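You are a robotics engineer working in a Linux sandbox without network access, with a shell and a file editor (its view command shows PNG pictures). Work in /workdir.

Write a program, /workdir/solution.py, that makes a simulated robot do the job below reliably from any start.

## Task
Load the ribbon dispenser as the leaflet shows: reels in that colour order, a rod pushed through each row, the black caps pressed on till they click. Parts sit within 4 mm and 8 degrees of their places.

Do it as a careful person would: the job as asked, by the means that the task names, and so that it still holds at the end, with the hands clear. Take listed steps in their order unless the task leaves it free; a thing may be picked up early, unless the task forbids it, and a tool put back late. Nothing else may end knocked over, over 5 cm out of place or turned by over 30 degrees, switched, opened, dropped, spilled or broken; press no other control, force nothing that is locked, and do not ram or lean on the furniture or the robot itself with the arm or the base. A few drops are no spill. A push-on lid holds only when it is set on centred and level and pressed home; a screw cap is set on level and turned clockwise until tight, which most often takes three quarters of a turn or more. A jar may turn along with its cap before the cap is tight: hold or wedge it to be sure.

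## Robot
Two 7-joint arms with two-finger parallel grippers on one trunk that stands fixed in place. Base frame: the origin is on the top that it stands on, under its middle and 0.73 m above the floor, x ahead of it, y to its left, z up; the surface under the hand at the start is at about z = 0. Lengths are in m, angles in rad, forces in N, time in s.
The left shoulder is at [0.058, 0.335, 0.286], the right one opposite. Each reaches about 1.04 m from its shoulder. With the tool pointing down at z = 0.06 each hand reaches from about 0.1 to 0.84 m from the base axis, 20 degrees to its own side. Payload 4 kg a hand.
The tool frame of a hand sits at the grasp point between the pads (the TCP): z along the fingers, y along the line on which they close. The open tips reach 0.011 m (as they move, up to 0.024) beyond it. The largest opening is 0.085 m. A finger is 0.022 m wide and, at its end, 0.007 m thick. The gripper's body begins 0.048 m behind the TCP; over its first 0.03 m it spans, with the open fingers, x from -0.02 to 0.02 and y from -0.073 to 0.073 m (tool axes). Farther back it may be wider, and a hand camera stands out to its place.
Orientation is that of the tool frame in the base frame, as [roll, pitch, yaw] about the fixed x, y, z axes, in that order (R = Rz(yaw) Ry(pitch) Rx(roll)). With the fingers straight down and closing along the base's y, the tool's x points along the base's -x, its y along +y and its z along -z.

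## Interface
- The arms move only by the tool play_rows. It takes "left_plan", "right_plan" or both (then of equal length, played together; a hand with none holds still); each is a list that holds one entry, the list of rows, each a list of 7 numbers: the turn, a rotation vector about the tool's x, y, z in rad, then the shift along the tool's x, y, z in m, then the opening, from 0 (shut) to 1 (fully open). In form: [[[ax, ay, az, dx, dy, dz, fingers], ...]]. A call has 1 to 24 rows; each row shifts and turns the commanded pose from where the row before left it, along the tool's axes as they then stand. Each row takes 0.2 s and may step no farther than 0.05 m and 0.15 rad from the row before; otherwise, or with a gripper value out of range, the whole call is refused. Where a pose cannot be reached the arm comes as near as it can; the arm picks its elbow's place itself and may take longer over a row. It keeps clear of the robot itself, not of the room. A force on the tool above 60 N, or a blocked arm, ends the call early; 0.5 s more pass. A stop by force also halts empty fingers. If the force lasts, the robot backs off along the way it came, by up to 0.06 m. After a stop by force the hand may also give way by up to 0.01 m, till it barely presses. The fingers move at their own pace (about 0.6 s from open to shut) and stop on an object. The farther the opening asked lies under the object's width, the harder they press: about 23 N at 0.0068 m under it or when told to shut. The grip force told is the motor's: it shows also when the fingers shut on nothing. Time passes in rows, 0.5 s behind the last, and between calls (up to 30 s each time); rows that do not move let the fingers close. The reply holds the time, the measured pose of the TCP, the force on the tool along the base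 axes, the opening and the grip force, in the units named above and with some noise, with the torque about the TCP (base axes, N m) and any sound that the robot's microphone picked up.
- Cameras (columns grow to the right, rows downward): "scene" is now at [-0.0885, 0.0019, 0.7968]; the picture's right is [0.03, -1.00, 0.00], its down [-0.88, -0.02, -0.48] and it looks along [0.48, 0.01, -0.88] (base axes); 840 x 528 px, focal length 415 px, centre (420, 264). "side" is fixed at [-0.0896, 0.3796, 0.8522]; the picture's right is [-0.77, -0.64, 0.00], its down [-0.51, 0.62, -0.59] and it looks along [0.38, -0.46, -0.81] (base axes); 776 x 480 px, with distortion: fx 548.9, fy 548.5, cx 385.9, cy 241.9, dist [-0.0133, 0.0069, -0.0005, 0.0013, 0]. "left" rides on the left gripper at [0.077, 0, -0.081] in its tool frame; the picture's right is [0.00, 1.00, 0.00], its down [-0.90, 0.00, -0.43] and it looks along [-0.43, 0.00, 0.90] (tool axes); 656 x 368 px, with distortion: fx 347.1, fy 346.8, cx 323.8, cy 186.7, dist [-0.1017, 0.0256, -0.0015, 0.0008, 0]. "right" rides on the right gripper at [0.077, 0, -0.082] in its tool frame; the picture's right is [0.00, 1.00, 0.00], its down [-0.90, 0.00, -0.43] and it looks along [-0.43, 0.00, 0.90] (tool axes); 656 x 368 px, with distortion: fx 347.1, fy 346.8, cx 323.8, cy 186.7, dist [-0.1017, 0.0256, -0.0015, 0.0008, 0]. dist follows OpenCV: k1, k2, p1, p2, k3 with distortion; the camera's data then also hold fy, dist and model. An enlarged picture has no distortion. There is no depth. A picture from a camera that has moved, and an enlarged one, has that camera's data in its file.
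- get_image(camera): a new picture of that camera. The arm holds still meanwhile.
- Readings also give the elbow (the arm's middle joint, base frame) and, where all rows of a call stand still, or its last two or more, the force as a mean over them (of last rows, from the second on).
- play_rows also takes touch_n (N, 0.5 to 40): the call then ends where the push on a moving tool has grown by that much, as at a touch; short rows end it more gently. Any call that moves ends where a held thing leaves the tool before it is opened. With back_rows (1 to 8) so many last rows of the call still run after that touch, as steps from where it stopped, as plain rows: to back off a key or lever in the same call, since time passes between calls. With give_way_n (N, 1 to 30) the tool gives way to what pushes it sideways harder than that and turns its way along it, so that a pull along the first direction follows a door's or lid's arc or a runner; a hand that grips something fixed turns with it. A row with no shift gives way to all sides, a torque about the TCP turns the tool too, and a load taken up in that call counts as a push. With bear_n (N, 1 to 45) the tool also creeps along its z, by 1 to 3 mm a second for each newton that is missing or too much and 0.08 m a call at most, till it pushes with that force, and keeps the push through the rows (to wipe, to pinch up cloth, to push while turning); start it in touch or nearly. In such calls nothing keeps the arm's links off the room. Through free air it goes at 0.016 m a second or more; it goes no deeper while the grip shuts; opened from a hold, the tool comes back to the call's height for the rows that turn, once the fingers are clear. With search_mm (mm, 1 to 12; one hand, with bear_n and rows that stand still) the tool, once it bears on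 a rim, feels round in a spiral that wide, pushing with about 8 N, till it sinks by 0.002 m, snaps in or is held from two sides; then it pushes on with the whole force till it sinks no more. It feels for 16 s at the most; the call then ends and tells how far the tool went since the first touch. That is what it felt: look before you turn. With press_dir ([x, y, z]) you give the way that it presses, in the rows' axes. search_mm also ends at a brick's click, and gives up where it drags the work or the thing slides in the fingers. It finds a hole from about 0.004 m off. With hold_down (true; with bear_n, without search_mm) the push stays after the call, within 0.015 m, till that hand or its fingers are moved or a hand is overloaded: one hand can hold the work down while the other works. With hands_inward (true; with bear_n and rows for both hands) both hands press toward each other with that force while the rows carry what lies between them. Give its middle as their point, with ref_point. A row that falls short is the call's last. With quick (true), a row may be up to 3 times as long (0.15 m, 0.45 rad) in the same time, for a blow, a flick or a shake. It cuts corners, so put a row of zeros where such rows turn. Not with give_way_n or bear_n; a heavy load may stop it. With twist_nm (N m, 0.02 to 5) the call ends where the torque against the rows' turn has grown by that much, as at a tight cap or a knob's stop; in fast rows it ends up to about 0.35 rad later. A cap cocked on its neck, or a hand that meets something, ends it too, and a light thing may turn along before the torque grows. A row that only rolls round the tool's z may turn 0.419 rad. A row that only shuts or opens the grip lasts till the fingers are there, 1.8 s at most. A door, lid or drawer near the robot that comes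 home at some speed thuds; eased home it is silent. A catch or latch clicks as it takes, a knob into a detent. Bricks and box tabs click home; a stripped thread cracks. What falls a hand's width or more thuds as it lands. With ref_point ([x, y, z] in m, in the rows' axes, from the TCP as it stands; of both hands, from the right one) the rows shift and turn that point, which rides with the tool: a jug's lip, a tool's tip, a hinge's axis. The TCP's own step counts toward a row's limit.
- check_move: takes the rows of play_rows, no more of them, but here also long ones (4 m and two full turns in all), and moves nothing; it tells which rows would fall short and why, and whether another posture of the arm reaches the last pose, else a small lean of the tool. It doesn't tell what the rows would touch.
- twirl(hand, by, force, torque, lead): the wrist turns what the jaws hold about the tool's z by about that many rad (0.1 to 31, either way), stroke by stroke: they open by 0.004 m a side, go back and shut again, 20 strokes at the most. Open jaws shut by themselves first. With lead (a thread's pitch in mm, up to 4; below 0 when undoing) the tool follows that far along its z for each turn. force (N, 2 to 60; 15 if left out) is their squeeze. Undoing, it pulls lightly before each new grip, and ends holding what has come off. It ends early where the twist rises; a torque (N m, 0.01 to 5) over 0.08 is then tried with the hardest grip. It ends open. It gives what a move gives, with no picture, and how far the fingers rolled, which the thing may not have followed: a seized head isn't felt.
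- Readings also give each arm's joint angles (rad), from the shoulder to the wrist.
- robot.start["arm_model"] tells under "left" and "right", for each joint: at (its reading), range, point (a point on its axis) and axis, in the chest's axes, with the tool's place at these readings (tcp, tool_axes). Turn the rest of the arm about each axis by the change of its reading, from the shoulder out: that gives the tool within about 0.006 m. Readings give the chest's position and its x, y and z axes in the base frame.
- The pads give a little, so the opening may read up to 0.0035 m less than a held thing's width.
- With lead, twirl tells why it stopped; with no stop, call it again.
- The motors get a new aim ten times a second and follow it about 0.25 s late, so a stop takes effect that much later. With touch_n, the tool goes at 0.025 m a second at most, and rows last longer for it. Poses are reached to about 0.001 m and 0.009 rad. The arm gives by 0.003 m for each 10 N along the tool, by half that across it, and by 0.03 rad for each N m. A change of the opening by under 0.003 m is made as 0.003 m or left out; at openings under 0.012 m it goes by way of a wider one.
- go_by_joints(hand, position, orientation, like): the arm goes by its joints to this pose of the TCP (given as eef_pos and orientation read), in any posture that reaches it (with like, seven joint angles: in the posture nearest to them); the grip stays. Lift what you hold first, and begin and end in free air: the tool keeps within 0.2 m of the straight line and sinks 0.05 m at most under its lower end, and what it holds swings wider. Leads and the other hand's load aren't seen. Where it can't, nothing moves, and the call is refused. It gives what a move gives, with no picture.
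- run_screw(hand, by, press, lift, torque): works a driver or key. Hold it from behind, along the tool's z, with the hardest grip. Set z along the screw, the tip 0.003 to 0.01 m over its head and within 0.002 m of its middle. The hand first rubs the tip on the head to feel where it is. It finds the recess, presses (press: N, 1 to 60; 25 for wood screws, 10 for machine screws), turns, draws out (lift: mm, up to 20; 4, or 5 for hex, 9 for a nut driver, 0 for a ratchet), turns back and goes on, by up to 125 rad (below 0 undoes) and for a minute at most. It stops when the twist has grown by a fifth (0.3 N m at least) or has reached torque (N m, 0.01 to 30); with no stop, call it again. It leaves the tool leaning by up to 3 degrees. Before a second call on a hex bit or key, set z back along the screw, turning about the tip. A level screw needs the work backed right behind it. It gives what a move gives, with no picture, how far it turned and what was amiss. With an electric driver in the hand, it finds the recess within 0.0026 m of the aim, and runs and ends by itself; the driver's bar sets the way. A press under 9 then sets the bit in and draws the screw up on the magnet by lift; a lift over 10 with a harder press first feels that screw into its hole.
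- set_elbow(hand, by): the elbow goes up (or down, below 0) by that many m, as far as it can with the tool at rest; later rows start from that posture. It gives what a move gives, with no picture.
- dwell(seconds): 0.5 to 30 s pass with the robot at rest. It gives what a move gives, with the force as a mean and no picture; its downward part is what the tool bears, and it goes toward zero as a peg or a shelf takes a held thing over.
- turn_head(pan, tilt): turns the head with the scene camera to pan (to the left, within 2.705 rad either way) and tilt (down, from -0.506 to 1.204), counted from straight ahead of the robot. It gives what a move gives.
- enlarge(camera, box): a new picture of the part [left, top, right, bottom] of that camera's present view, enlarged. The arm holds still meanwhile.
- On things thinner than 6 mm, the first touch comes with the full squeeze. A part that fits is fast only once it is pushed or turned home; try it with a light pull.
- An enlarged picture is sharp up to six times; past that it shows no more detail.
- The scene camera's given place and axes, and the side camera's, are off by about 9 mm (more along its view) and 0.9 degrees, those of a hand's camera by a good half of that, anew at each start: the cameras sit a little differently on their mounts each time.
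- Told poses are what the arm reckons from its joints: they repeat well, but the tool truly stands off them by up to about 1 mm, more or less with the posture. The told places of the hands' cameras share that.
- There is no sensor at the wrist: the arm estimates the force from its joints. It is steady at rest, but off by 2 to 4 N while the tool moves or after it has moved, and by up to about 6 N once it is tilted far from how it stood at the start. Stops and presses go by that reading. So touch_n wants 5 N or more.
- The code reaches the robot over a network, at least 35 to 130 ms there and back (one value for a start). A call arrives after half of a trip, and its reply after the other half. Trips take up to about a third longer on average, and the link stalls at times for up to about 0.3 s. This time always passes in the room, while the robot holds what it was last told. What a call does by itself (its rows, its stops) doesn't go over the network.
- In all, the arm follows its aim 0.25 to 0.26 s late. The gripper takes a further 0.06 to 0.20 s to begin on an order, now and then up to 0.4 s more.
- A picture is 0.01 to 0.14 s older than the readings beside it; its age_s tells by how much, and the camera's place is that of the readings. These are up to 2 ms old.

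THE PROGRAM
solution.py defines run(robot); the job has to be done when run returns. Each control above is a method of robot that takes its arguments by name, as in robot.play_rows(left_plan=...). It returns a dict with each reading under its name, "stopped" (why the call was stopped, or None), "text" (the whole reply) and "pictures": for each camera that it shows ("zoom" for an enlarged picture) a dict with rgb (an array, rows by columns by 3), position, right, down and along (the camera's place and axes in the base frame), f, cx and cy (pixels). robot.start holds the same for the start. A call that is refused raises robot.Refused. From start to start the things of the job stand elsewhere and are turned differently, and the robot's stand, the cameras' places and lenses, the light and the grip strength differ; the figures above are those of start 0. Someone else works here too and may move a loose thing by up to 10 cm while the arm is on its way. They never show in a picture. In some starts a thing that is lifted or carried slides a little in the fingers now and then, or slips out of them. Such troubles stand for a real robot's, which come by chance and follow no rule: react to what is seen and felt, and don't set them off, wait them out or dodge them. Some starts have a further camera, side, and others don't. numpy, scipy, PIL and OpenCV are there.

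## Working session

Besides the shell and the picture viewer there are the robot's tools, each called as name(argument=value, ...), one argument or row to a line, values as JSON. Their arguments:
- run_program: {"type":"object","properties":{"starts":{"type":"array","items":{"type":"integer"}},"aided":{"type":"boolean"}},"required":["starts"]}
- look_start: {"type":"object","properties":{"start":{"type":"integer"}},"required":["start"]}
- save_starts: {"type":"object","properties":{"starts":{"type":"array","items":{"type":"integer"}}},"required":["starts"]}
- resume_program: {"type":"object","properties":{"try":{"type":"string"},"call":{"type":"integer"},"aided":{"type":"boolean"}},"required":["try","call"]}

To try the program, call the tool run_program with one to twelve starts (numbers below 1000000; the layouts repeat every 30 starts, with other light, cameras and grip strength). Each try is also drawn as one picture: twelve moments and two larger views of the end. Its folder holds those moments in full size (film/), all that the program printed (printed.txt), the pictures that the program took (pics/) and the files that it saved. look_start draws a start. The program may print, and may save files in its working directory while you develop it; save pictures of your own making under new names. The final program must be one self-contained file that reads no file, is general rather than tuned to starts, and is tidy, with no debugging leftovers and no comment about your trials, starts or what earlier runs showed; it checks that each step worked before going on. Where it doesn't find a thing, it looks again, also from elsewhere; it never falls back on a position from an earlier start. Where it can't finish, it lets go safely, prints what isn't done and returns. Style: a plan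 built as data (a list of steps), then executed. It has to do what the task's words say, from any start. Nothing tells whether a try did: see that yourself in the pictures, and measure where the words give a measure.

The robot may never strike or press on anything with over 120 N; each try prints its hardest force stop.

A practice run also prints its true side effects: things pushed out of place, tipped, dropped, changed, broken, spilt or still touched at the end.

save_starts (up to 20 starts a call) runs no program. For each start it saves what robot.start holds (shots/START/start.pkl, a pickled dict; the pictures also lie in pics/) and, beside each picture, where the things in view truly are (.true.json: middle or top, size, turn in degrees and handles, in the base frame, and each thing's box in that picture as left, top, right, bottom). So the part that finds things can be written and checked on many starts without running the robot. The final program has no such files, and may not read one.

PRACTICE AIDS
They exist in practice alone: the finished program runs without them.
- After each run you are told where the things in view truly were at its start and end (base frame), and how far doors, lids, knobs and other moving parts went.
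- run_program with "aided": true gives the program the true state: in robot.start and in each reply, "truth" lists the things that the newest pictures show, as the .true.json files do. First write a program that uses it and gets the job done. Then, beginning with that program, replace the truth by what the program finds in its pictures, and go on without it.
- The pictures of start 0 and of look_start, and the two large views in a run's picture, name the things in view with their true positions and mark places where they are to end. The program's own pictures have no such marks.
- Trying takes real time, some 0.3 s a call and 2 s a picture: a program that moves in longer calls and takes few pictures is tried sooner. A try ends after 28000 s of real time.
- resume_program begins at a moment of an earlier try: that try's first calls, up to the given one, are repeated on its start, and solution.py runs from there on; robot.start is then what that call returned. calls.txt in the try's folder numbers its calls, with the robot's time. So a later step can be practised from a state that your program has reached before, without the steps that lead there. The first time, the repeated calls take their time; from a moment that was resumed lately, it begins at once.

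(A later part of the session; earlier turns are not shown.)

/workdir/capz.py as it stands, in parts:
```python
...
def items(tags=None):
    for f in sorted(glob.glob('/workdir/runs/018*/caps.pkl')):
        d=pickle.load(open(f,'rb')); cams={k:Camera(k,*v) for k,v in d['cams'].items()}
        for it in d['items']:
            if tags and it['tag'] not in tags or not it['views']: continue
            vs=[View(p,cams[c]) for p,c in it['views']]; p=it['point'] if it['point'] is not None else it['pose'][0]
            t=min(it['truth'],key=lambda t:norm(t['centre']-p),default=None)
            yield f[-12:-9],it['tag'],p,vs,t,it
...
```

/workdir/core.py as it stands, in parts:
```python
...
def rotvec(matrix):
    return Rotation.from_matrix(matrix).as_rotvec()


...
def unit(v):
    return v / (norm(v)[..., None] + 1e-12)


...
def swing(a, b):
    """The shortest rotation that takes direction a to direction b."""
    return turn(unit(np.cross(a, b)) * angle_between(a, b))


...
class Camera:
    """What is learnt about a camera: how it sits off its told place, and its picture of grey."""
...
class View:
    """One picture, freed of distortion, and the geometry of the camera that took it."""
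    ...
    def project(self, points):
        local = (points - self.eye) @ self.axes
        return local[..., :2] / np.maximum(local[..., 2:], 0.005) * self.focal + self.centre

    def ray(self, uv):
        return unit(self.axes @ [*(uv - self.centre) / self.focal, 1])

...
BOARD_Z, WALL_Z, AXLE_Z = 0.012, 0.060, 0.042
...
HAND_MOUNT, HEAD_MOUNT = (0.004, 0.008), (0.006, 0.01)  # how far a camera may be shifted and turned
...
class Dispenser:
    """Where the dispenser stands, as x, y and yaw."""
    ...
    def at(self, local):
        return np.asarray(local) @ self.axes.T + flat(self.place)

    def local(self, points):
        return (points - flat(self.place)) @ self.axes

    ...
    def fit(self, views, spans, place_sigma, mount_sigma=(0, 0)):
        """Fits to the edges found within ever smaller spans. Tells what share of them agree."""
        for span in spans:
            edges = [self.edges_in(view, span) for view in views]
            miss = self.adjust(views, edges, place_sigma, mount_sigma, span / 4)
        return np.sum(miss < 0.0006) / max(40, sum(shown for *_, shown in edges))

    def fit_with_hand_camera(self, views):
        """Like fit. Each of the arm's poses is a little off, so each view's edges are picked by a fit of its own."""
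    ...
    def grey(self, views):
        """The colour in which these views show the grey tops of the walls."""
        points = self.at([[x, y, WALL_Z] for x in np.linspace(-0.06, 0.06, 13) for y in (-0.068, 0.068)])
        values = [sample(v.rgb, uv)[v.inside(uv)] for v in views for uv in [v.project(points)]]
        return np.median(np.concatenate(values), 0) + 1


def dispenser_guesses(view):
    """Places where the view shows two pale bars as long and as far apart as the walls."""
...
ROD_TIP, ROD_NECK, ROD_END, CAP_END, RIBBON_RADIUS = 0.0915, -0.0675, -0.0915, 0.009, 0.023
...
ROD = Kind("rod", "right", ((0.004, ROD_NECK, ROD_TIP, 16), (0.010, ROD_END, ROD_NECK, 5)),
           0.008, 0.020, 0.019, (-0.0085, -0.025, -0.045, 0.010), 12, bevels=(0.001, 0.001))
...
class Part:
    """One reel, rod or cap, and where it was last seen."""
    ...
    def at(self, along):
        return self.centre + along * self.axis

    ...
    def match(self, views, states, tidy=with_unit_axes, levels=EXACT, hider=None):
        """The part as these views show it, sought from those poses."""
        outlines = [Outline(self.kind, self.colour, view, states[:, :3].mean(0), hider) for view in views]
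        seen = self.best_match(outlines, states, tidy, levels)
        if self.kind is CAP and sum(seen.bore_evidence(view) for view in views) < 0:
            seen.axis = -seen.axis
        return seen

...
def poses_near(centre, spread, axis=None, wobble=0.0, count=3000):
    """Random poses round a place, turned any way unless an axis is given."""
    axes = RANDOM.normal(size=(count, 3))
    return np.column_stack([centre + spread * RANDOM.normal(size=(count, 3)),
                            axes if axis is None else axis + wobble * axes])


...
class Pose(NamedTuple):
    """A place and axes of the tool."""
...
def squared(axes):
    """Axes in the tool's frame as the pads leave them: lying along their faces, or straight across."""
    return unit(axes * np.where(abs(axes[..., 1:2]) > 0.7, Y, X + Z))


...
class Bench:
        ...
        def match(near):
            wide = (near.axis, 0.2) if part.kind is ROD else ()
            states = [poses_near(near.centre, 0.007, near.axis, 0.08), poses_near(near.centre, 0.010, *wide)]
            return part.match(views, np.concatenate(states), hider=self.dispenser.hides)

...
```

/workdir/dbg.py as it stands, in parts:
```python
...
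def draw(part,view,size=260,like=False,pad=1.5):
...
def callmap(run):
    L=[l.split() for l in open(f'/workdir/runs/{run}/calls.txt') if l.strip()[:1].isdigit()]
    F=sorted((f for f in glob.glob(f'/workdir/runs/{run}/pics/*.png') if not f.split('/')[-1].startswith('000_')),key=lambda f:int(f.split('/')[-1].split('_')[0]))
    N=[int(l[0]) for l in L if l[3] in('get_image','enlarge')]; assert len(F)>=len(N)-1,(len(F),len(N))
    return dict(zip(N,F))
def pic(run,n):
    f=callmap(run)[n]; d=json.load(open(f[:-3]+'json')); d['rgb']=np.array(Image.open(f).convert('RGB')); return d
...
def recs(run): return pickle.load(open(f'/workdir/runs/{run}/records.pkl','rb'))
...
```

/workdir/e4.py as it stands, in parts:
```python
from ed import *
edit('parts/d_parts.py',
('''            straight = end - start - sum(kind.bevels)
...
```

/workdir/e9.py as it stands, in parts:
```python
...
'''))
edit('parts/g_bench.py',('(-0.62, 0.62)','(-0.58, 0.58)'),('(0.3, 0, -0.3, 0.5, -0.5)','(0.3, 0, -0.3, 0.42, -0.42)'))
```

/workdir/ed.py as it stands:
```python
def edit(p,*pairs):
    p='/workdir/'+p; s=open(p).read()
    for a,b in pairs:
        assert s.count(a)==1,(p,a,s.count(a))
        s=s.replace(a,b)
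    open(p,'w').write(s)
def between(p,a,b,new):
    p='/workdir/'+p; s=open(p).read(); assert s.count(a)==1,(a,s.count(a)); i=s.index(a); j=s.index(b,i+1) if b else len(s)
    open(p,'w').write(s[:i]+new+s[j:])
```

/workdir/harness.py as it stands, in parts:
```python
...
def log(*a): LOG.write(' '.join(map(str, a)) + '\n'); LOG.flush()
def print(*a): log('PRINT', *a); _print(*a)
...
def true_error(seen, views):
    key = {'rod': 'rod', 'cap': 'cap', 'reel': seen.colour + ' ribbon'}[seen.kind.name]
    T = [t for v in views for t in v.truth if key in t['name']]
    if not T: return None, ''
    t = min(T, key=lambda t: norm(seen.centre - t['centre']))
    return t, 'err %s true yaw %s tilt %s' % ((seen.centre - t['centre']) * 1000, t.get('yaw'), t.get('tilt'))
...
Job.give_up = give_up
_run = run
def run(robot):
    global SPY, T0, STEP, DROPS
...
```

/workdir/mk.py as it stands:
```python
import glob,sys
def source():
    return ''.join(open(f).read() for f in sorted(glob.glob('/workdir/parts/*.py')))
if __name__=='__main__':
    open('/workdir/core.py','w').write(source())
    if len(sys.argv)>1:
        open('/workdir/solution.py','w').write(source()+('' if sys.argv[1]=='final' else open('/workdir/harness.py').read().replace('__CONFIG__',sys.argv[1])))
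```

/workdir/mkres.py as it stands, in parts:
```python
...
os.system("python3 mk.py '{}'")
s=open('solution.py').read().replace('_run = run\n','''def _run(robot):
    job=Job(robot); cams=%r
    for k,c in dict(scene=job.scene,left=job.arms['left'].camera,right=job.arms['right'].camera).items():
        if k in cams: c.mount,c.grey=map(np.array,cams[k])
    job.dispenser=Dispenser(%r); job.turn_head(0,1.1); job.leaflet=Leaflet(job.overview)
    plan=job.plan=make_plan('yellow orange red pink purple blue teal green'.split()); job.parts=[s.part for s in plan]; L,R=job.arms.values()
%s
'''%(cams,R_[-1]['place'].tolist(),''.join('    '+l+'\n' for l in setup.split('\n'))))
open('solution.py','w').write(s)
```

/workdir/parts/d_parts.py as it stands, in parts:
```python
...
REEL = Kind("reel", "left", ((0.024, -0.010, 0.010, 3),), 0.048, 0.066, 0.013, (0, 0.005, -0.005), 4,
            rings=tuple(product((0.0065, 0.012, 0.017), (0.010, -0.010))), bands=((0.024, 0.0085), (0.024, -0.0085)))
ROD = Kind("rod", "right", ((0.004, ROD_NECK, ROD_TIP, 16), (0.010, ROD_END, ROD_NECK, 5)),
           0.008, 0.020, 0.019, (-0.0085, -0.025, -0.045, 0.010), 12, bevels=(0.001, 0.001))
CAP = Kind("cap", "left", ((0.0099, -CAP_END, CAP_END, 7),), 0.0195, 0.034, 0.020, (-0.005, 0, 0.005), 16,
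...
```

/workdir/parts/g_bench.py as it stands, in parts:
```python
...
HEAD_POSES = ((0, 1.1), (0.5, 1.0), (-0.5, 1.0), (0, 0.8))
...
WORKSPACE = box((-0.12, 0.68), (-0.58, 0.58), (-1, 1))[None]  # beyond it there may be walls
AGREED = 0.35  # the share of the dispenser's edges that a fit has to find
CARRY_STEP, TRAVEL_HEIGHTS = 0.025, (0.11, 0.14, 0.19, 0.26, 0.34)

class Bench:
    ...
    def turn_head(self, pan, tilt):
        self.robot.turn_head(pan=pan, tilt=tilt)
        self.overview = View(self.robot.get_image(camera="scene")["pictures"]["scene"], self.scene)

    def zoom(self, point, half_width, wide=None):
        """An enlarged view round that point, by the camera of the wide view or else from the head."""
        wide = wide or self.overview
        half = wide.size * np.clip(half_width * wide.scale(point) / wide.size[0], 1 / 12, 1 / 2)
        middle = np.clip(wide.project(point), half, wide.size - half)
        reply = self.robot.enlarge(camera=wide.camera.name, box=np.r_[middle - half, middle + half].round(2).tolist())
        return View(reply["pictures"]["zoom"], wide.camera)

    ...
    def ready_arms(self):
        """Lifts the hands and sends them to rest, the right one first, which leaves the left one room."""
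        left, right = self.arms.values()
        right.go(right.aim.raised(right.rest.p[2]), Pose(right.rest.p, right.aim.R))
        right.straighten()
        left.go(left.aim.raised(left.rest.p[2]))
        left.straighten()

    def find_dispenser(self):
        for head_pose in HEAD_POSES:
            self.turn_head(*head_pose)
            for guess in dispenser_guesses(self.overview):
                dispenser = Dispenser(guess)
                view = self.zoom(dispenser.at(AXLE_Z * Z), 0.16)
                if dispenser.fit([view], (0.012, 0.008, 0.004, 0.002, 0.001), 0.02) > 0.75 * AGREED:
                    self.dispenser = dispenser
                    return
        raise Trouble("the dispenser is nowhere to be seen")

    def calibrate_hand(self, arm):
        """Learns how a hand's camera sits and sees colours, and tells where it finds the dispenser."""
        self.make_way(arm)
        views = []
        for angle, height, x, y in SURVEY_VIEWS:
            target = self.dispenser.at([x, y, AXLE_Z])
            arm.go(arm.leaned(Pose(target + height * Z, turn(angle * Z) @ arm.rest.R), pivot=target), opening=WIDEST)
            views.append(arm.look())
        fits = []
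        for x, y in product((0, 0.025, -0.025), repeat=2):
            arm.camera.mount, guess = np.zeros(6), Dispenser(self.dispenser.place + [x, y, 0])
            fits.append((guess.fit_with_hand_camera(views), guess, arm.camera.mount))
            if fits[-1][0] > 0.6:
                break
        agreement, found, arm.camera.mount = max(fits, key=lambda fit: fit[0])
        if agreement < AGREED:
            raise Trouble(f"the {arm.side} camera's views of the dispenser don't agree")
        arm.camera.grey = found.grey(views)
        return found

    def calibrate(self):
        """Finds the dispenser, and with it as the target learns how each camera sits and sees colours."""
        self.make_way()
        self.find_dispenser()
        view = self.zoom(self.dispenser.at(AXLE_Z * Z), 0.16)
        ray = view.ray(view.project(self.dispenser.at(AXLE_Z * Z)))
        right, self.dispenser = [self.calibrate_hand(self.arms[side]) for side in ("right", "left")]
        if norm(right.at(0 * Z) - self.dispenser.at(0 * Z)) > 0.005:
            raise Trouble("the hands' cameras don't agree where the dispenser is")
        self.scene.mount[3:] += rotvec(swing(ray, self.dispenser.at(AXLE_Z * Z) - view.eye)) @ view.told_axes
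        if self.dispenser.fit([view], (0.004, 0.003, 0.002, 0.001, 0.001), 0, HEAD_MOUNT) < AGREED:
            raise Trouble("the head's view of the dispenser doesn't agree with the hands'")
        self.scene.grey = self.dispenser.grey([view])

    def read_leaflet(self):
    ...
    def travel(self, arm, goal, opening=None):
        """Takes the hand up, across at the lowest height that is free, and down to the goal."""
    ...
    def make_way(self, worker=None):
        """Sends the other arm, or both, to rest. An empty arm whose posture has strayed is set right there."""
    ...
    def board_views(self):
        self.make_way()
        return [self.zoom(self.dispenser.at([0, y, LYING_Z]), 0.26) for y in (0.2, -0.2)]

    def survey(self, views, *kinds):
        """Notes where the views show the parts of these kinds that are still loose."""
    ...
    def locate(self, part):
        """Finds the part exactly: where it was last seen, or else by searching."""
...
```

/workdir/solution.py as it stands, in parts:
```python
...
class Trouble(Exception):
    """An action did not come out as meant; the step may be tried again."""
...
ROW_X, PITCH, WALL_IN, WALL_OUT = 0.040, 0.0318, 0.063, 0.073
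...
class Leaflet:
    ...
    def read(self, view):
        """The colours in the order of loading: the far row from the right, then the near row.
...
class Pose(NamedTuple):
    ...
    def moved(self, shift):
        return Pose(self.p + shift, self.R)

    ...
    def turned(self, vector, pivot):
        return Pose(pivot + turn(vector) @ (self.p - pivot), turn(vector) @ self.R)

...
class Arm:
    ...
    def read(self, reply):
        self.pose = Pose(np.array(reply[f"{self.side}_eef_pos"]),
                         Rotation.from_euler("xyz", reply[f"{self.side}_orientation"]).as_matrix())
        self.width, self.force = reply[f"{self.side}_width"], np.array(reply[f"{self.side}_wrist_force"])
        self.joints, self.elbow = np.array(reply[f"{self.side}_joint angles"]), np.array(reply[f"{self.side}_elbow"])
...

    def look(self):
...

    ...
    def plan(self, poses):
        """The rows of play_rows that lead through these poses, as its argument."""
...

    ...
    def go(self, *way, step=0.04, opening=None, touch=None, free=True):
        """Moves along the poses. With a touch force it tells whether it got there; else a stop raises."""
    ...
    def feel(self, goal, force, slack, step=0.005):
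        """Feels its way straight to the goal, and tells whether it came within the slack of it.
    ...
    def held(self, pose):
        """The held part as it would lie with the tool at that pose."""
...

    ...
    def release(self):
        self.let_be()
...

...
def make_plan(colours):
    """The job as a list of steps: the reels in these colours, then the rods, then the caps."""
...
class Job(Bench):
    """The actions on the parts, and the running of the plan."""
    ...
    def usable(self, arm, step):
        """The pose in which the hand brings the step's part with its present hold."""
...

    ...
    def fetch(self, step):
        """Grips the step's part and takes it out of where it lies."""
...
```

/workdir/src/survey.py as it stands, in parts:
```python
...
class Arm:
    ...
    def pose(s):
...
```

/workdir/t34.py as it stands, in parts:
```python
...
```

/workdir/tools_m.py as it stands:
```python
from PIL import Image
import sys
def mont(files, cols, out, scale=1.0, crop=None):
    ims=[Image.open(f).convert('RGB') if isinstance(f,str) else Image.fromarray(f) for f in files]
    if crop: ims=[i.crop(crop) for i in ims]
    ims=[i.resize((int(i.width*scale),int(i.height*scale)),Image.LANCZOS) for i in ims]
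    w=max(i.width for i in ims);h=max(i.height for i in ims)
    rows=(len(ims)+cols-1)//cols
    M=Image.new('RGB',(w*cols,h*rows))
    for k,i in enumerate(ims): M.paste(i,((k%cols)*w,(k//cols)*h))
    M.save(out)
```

```bash
cd /workdir && cat > t35.py <<'EOF'
from dbg import *
def calibrate(run):
    """offline calibration from the pictures of a run"""
    M=callmap(run); N=sorted(M); cams={k:Camera(k) for k in('scene','left','right')}
    ov=View(pic(run,N[0]),cams['scene']); g=dispenser_guesses(ov)[0]; D=Dispenser(g); D.fit([View(pic(run,N[1]),cams['scene'])],(0.012,0.008,0.004,0.002,0.001),0.02)
    view=View(pic(run,N[2]),cams['scene']); ray=view.ray(view.project(D.at(AXLE_Z*Z)))
    for side in('right','left'):
        V=[View(pic(run,n),cams[side]) for n in N if side in M[n]][:5]; F=Dispenser(D.place); a=F.fit_with_hand_camera(V); cams[side].grey=F.grey(V)
    cams['scene'].mount[3:]+=rotvec(swing(ray,F.at(AXLE_Z*Z)-view.eye))@view.told_axes
    F.fit([view],(0.004,0.003,0.002,0.001,0.001),0,HEAD_MOUNT); cams['scene'].grey=F.grey([view])
    return cams,F
def pose_of(v,seat=(0.077,0,-0.082)):
    C=np.array([[0,1,0],[-0.90,0,-0.43],[-0.43,0,0.90]]).T; u,_,vt=np.linalg.svd(C); C=u@vt
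    R=v.told_axes@C.T; return Pose(v.told_eye-R@seat,R)
def hold_match(views,pose,guess):
    closing=pose.R[:,1]
    def between_pads(states):
        aside=(states[:,:3]-pose.p)@closing
        return np.column_stack([states[:,:3]-np.outer(aside-np.clip(aside,-0.001,0.001),closing),squared(states[:,3:]@pose.R)@pose.R.T])
    states=np.concatenate([poses_near(guess.centre,s,guess.axis,s/guess.kind.reach,1000) for s in(0.002,0.006,0.012)])
    return guess.match(views,states,between_pads)
if __name__=='__main__':
    run='042_start21166'; cams,D=calibrate(run); print(D.place*1000,{k:c.mount*1000 for k,c in cams.items()})
    ims=[]
    for a,b in((213,214),(236,237),(251,252),(258,259)):
        V=[View(pic(run,a),cams['right']),View(pic(run,b),cams['scene'])]; P=pose_of(V[0])
        guess=Part(ROD,'wood',P.at(np.array([0.0085,0,0.019])),P.R[:,0])
        for views in (V,V,V,V[:1],V[1:]):
            s=hold_match(views,P,guess); print(a,len(views),'%.2f'%s.score,'hold',(s.centre-P.p)@P.R*1000,np.round(s.axis@P.R,3).tolist(),'tip',D.local(s.at(ROD_TIP))*1000,'mid',D.local(s.centre)*1000)
            if views is V: keep=s
        ims+=[draw(keep,v,520) for v in V]
    mont(ims,4,'v.png')
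EOF
python3 t35.py
```

```text
[285.3 -20.5  -0.2] {'scene': array([-5.5,  6.4,  0.8,  4.5, -9.8, -1.5]), 'left': array([ 4.2,  6.8, -9.1, -8.8, -9. , -3.2]), 'right': array([ -0.7,  -0.5,  -3.6,  -8.5,   6. , -13.9])}
213 2 0.38 hold [ 7.2 -0.2 20.5] [1.0, 0.0, 0.025] tip [ 40.4 -87.2  36.9] mid [  40.3 -178.7   39.2]
213 2 0.38 hold [ 7.2 -0.2 20.4] [1.0, 0.0, 0.025] tip [ 40.4 -87.2  37. ] mid [  40.3 -178.7   39.2]
213 2 0.38 hold [ 7.2 -0.2 20.4] [1.0, 0.0, 0.025] tip [ 40.4 -87.2  37. ] mid [  40.3 -178.7   39.2]
213 1 0.30 hold [10.9  1.  51.2] [0.996, 0.0, -0.085] tip [ 41.6 -83.8  16.4] mid [  41.6 -175.     8.5]
213 1 0.56 hold [ 7.4 -0.5 19.9] [1.0, 0.0, 0.025] tip [ 40.1 -87.1  37.5] mid [  40.  -178.5   39.8]
236 2 0.38 hold [ 6.  -0.1 21.5] [1.0, -0.0, 0.008] tip [-39.2 -87.9  37.4] mid [ -39.3 -179.4   38.3]
236 2 0.38 hold [ 5.8  0.2 22.1] [1.0, -0.0, 0.008] tip [-38.9 -88.   36.8] mid [ -39.  -179.5   37.7]
236 2 0.38 hold [ 5.8  0.2 22.2] [1.0, -0.0, 0.008] tip [-38.9 -88.1  36.7] mid [ -39.  -179.6   37.7]
236 1 0.28 hold [24.  -0.3 19.3] [0.996, -0.0, -0.086] tip [-38.5 -70.2  48.1] mid [ -39.2 -161.4   40.5]
236 1 0.57 hold [ 5.2  1.  23.6] [1.0, -0.0, 0.008] tip [-38.2 -88.7  35.2] mid [ -38.3 -180.2   36.2]
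251 2 0.38 hold [ 4.  -0.  16.8] [0.965, 0.0, -0.261] tip [-38.1 -90.1  68.1] mid [ -39.  -178.3   43.6]
251 2 0.38 hold [ 4.   0.  16.9] [0.965, 0.0, -0.261] tip [-38.1 -90.2  68.1] mid [ -39.  -178.4   43.6]
251 2 0.38 hold [ 3.9  0.  16.9] [0.965, 0.0, -0.261] tip [-38.1 -90.2  68.1] mid [ -39.  -178.4   43.6]
251 1 0.31 hold [-11.6   0.6  25.8] [0.984, 0.0, -0.177] tip [ -38.5 -103.9   51.4] mid [ -38.8 -193.8   34.6]
251 1 0.51 hold [ 3.   1.  18.7] [0.965, 0.0, -0.262] tip [-37.2 -91.2  66.3] mid [ -38.1 -179.3   41.7]
258 2 0.40 hold [ 4.1 -0.2 15. ] [0.953, 0.0, -0.302] tip [-39.2 -83.6  50.5] mid [ -38.8 -175.    46.3]
258 2 0.40 hold [ 4.1 -0.2 15.1] [0.953, 0.0, -0.302] tip [-39.2 -83.6  50.4] mid [ -38.8 -175.    46.2]
258 2 0.40 hold [ 4.1 -0.2 15. ] [0.953, 0.0, -0.303] tip [-39.2 -83.6  50.6] mid [ -38.8 -175.    46.3]
258 1 0.33 hold [-11.1   0.5  22.9] [0.978, 0.0, -0.207] tip [ -38.3 -100.3   37.8] mid [ -38.  -191.7   42.6]
258 1 0.54 hold [ 4.2 -1.  13.3] [0.953, 0.0, -0.302] tip [-40.  -83.   52.1] mid [ -39.6 -174.4   48. ]
```

View /workdir/v.png

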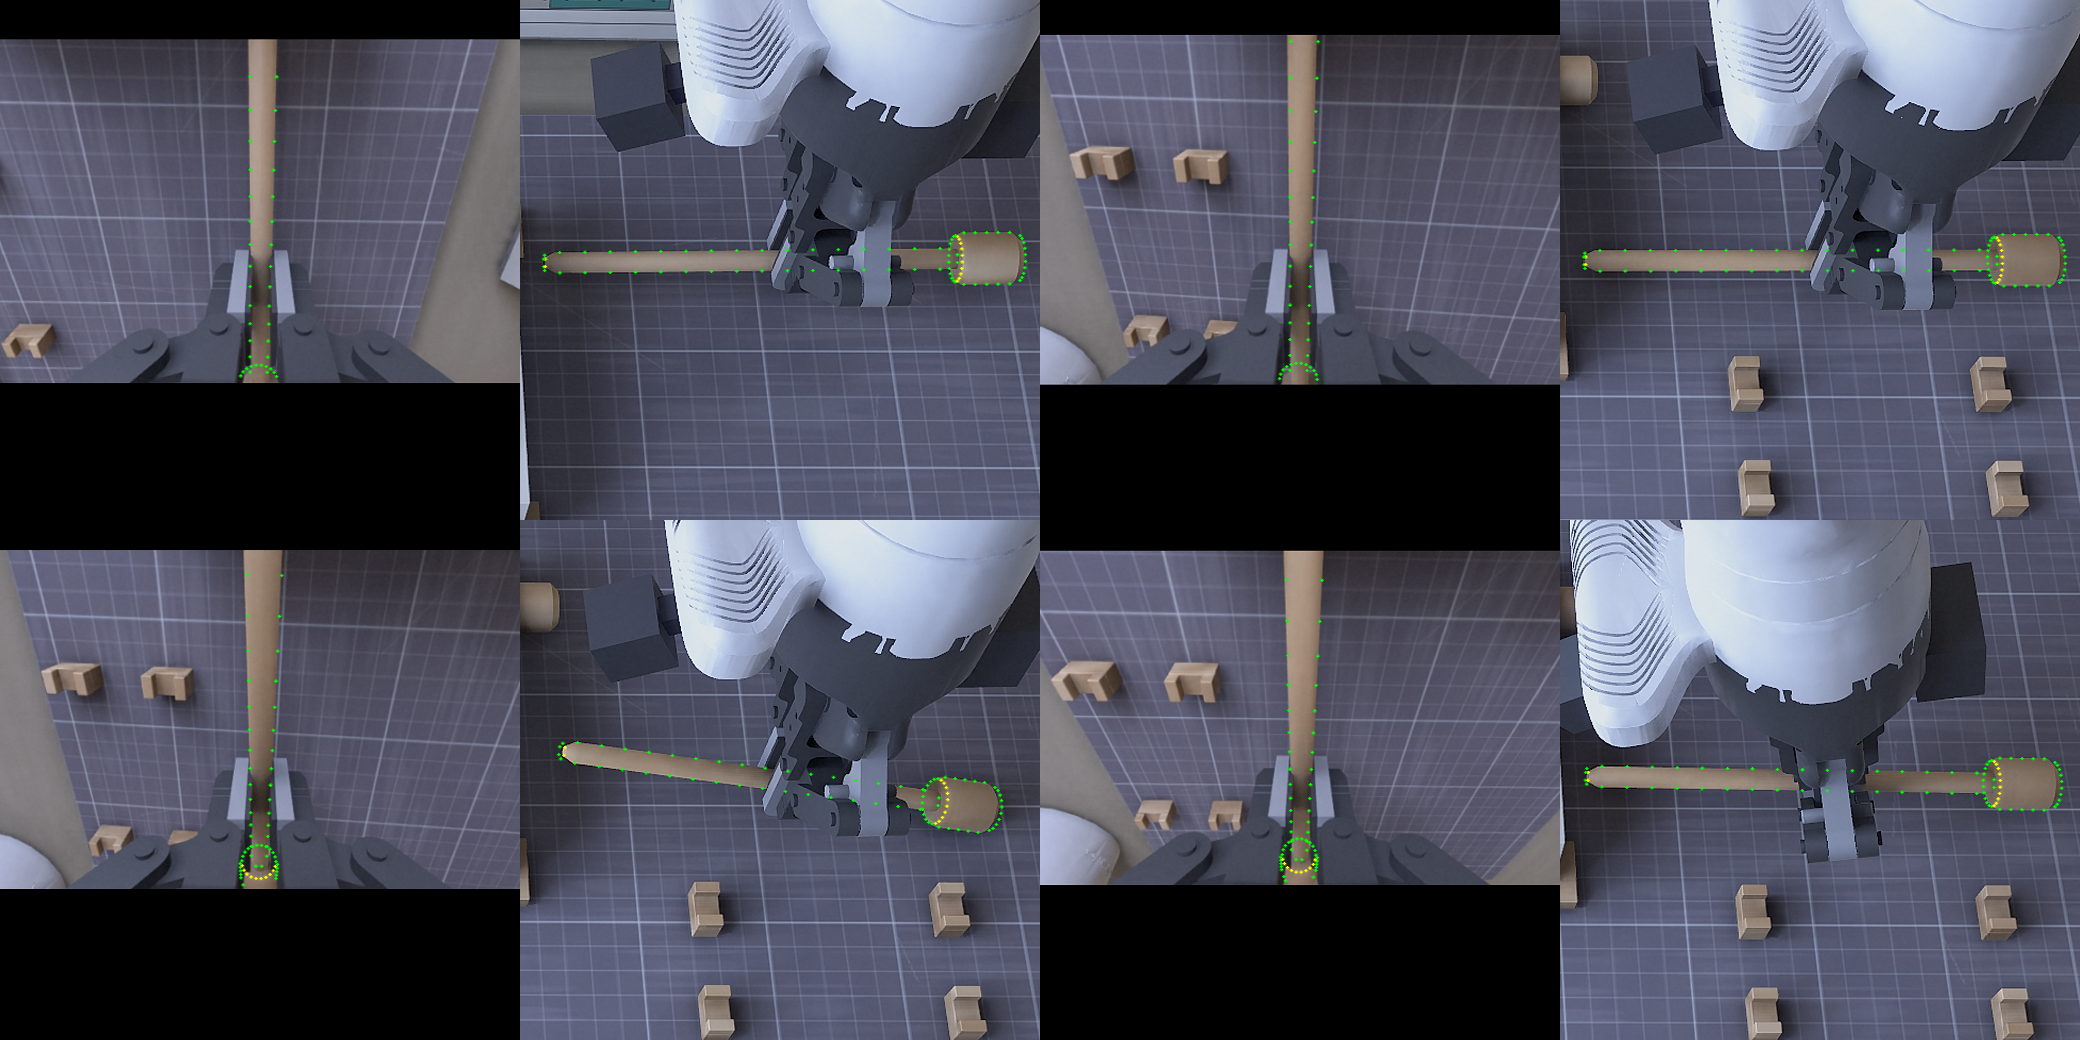

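```bash
cd /workdir && cat > t36.py <<'EOF'
from dbg import *
import re
rows=[]
for d in sorted(glob.glob('runs/0[23][0-9]_*')+glob.glob('runs/040_*')):
    run=d[5:]
    try: R_=recs(run)
    except Exception: continue
    last=None
    for r in R_:
        if r['kind']!='rod': continue
        if r['who']=='inspect': last=r
        if r['who']=='check_hold' and 'poses' in r:
            P=Pose(*r['poses']['right']); c,a,s=r['seen']; g=r['guess']; t=r['truth']
            D=Dispenser(r['place'])
            if abs(D.local(c)[2]-0.042)>0.015: continue
            tip=c+ROD_TIP*a; gt=g[:3]+ROD_TIP*unit(g[3:])
            rows.append((run[:3]+'_'+run.split('start')[1],int(c[0]*1000),'%.1f'%((c-g[:3])[2]*1000),'%.1f'%((tip-gt)[2]*1000),'%.1f'%((c[2]-t['centre'][2])*1000) if t else '-'))
print(len(rows)); print(' | '.join(' '.join(map(str,r)) for r in rows))
EOF
python3 t36.py
```

```text
53
020_11 324 -0.4 0.2 -1.0 | 020_11 243 -1.8 -0.9 -1.4 | 020_17 324 -1.5 -1.4 -2.4 | 020_17 245 -3.8 -5.1 -5.4 | 020_3 374 -0.2 -0.4 -1.4 | 020_3 295 -2.0 -1.6 -2.9 | 029_2 324 -0.4 -0.3 -0.6 | 029_2 245 -1.6 -1.9 -1.7 | 029_3 374 -2.0 -2.4 -1.9 | 029_3 295 -2.5 -2.6 -2.6 | 030_1006 326 -0.5 -2.1 -0.7 | 030_1006 246 -1.4 -2.3 -1.6 | 030_2001 374 -1.1 -1.5 -0.8 | 030_2001 293 -1.3 -1.4 -1.2 | 030_3023 373 -1.2 -1.8 -1.3 | 030_3023 293 -1.3 -0.6 -2.5 | 030_4045 323 -1.0 -2.8 -2.5 | 030_4045 242 -0.0 -0.5 -2.6 | 030_5019 373 -3.2 -2.9 -3.2 | 030_5019 293 -4.7 -4.0 -4.7 | 030_6027 324 -1.9 -0.0 -4.2 | 030_6027 243 -1.4 -0.0 -4.1 | 030_8012 324 -1.5 -1.7 -1.5 | 030_8012 244 -3.3 -3.5 -3.4 | 032_1 375 -1.0 -1.8 -1.3 | 032_1 295 -2.0 -2.3 -2.0 | 032_7030 372 -2.0 -2.6 -2.2 | 032_7030 292 -2.8 -2.6 -3.4 | 035_2 325 -0.3 -0.6 -0.7 | 035_2 245 -1.9 -2.3 -1.7 | 035_201 374 -1.0 -2.3 -1.4 | 035_201 296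 -1.6 -1.3 -1.9 | 035_319 327 2.5 2.0 2.7 | 035_319 247 4.5 5.5 1.5 | 035_33 374 -0.5 -0.7 -0.2 | 035_33 294 -1.6 -1.5 -2.5 | 038_250 374 -2.8 -2.6 -2.8 | 038_250 293 -3.1 -2.7 -3.5 | 038_412 321 -1.5 -1.7 -2.1 | 038_412 241 -2.3 -1.9 -3.2 | 038_96 326 -0.6 -3.0 -0.8 | 039_250 374 -2.3 -2.7 -1.9 | 039_250 294 -2.4 -3.0 -2.5 | 039_311 326 1.4 -0.8 1.9 | 039_311 247 1.0 1.2 1.3 | 039_527 323 -0.1 -0.6 0.5 | 039_527 244 0.0 -0.9 -0.6 | 040_619 322 -4.5 -3.4 -2.5 | 040_619 241 -4.1 -3.2 -3.3 | 040_835 323 -1.3 -0.9 -2.1 | 040_835 242 -1.2 -1.8 -3.2 | 040_96 325 -1.1 -2.4 -0.5 | 040_96 244 -4.0 -6.5 -1.7
```

```bash
cd /workdir && python3 - <<'EOF'
from dbg import *
M=callmap('042_start21166'); N=[n for n in sorted(M) if 272<=n<=285]; print([(n,M[n].split('_')[-1]) for n in N])
mont([M[n] for n in N[:3]],3,'v.png',0.8)
EOF
```

```text
[(272, 'zoom.png'), (274, 'right.png'), (277, 'right.png'), (278, 'right.png'), (280, 'right.png'), (283, 'right.png')]
```

View /workdir/v.png

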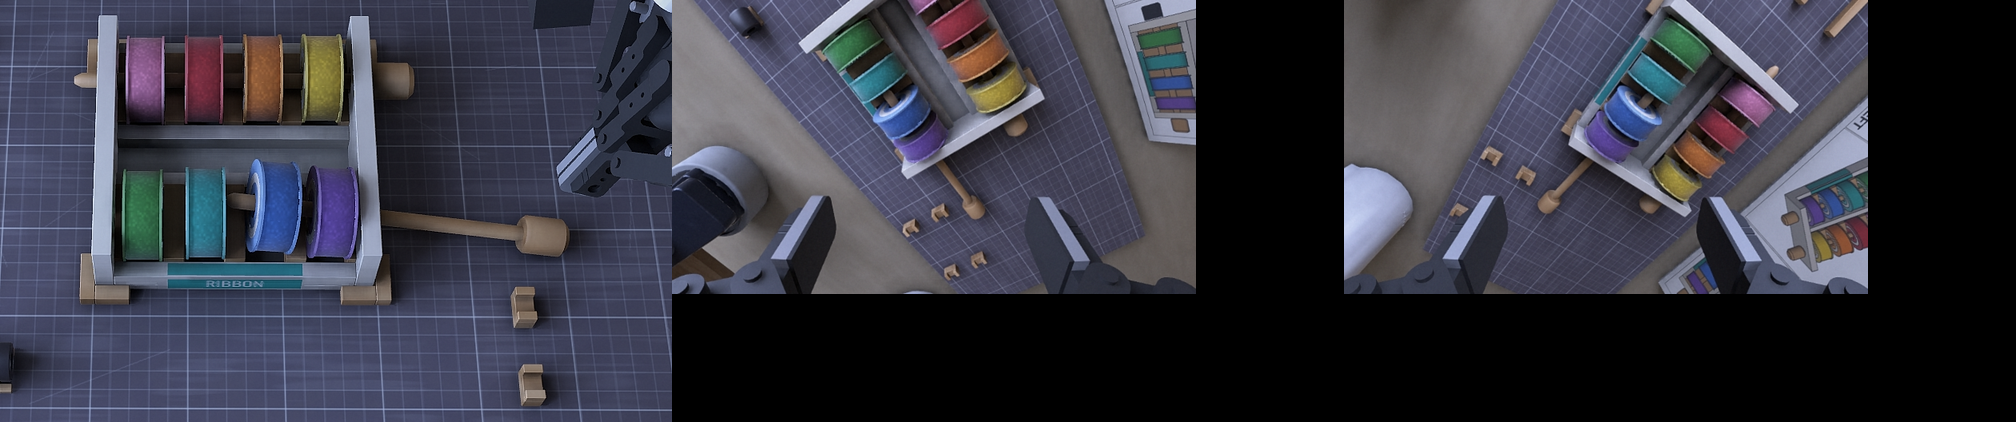

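```bash
cd /workdir && python3 - <<'EOF'
from ed import *
between('parts/g_bench.py','    def find_dispenser(self):','    def calibrate_hand',
'''    def find_dispenser(self):
        """Takes the guess whose edges agree best, allowing for how the head's camera may sit."""
        for head_pose in HEAD_POSES:
            self.turn_head(*head_pose)
            fits = []
            for guess in dispenser_guesses(self.overview):
                dispenser = Dispenser(guess)
                view = self.zoom(dispenser.at(AXLE_Z * Z), 0.16)
                dispenser.fit([view], (0.012, 0.008, 0.004, 0.002, 0.001), 0.02)
                view.camera = replace(self.scene)
                fits.append((Dispenser(dispenser.place).fit([view], FINE_SPANS, 0.02, HEAD_MOUNT), dispenser))
                if fits[-1][0] > WELL_AGREED:
                    break
            agreement, dispenser = max(fits, key=lambda fit: fit[0])
            if agreement > AGREED:
                self.dispenser = dispenser
                return
        raise Trouble("the dispenser is nowhere to be seen")

''')
edit('parts/g_bench.py',('AGREED = 0.35  # the share of the dispenser\'s edges that a fit has to find\n',
 'AGREED, WELL_AGREED = 0.35, 0.6  # the share of the dispenser\'s edges that a fit has to find, and that ends a search\nFINE_SPANS = (0.004, 0.003, 0.002, 0.001, 0.001)\n'),
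 ('if fits[-1][0] > 0.6:','if fits[-1][0] > WELL_AGREED:'),
 ('self.dispenser.fit([view], (0.004, 0.003, 0.002, 0.001, 0.001), 0, HEAD_MOUNT)','self.dispenser.fit([view], FINE_SPANS, 0, HEAD_MOUNT)'))
edit('parts/d_parts.py',('(-0.0085, -0.025, -0.045, 0.010)','(-0.05, -0.035, -0.02, -0.0085)'))
EOF
python3 t34.py | tr '|' '\n' | awk '{print $2,$3}' | tr '\n' ' '
python3 mk.py '{}' && python3 - <<'EOF'
s=open('/workdir/solution.py').read().replace('_run = run\n','''def _run(robot):
    global STEP
    job=Job(robot); job.ready_arms(); job.calibrate(); job.plan=make_plan(job.read_leaflet()); job.parts=[s.part for s in job.plan]
    job.survey(job.board_views(),REEL,ROD); G=[]
    for step in job.plan[8:10]:
        STEP=step; job.locate(step.part); arm=job.fetch(step); job.travel(arm,job.usable(arm,step))
        for k in range(2):
            if k: arm.go(arm.aim.turned(0.25*arm.aim.R[:,1],arm.held(arm.aim).centre).moved(0.03*Z))
            wide=arm.look(); rod=arm.held(arm.pose)
            V=[wide]+[job.zoom(arm.pose.at(np.array([x,0,0.019])),0.01,wide) for x in (0.025,0.048,0.07)]+[job.zoom(rod.centre,0.15)]
            t,e=true_error(rod,V); log('PRIOR',rod.centre*1000,np.round(rod.axis,3).tolist(),e,'tip off aim',(rod.at(ROD_TIP)-arm.held(arm.aim).at(ROD_TIP))*1000,'tip',job.dispenser.local(rod.at(ROD_TIP))*1000)
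            G.append(dict(views=[(v.n,v.camera.name,v.camera.mount.copy(),v.camera.grey.copy()) for v in V],pose=tuple(arm.pose),prior=(rod.centre,rod.axis),truth=t,place=job.dispenser.place.copy()))
        start=job.usable(arm,step); arm.go(start.moved(0.02*Z),start)
        way=job.dispenser.way; mouth=job.dispenser.at([step.place[0],-WALL_OUT,AXLE_Z])
        arm.feel(start.moved(((mouth-start.p)@way-0.016)*way),10,0.004); arm.release(); arm.go(arm.aim.moved(0.045*Z),step=0.02)
        job.make_way()
    pickle.dump(G,open('gauge.pkl','wb'))
''')
open('/workdir/solution.py','w').write(s)
EOF
```

```text
70/79/80  52/73/75  47/77/75  74/81/84  50/84/83  78/85/85  73/77/73  34/74/71  64/82/82  54/83/80  33/84/83  65/81/82  30/79/80  50/87/85  70/79/81  45/81/82  35/80/81  37/84/83  38/77/79  46/82/79  28/83/85  28/72/74  75/89/85  31/77/78  59/81/79  34/84/83  54/79/80  45/75/76  58/80/81  37/76/77  69/79/79  35/77/77  22/77/75 40/36/38 77/75/78  46/83/84  54/82/84  77/86/86  63/85/85  67/80/83  70/86/86  58/79/83    
```

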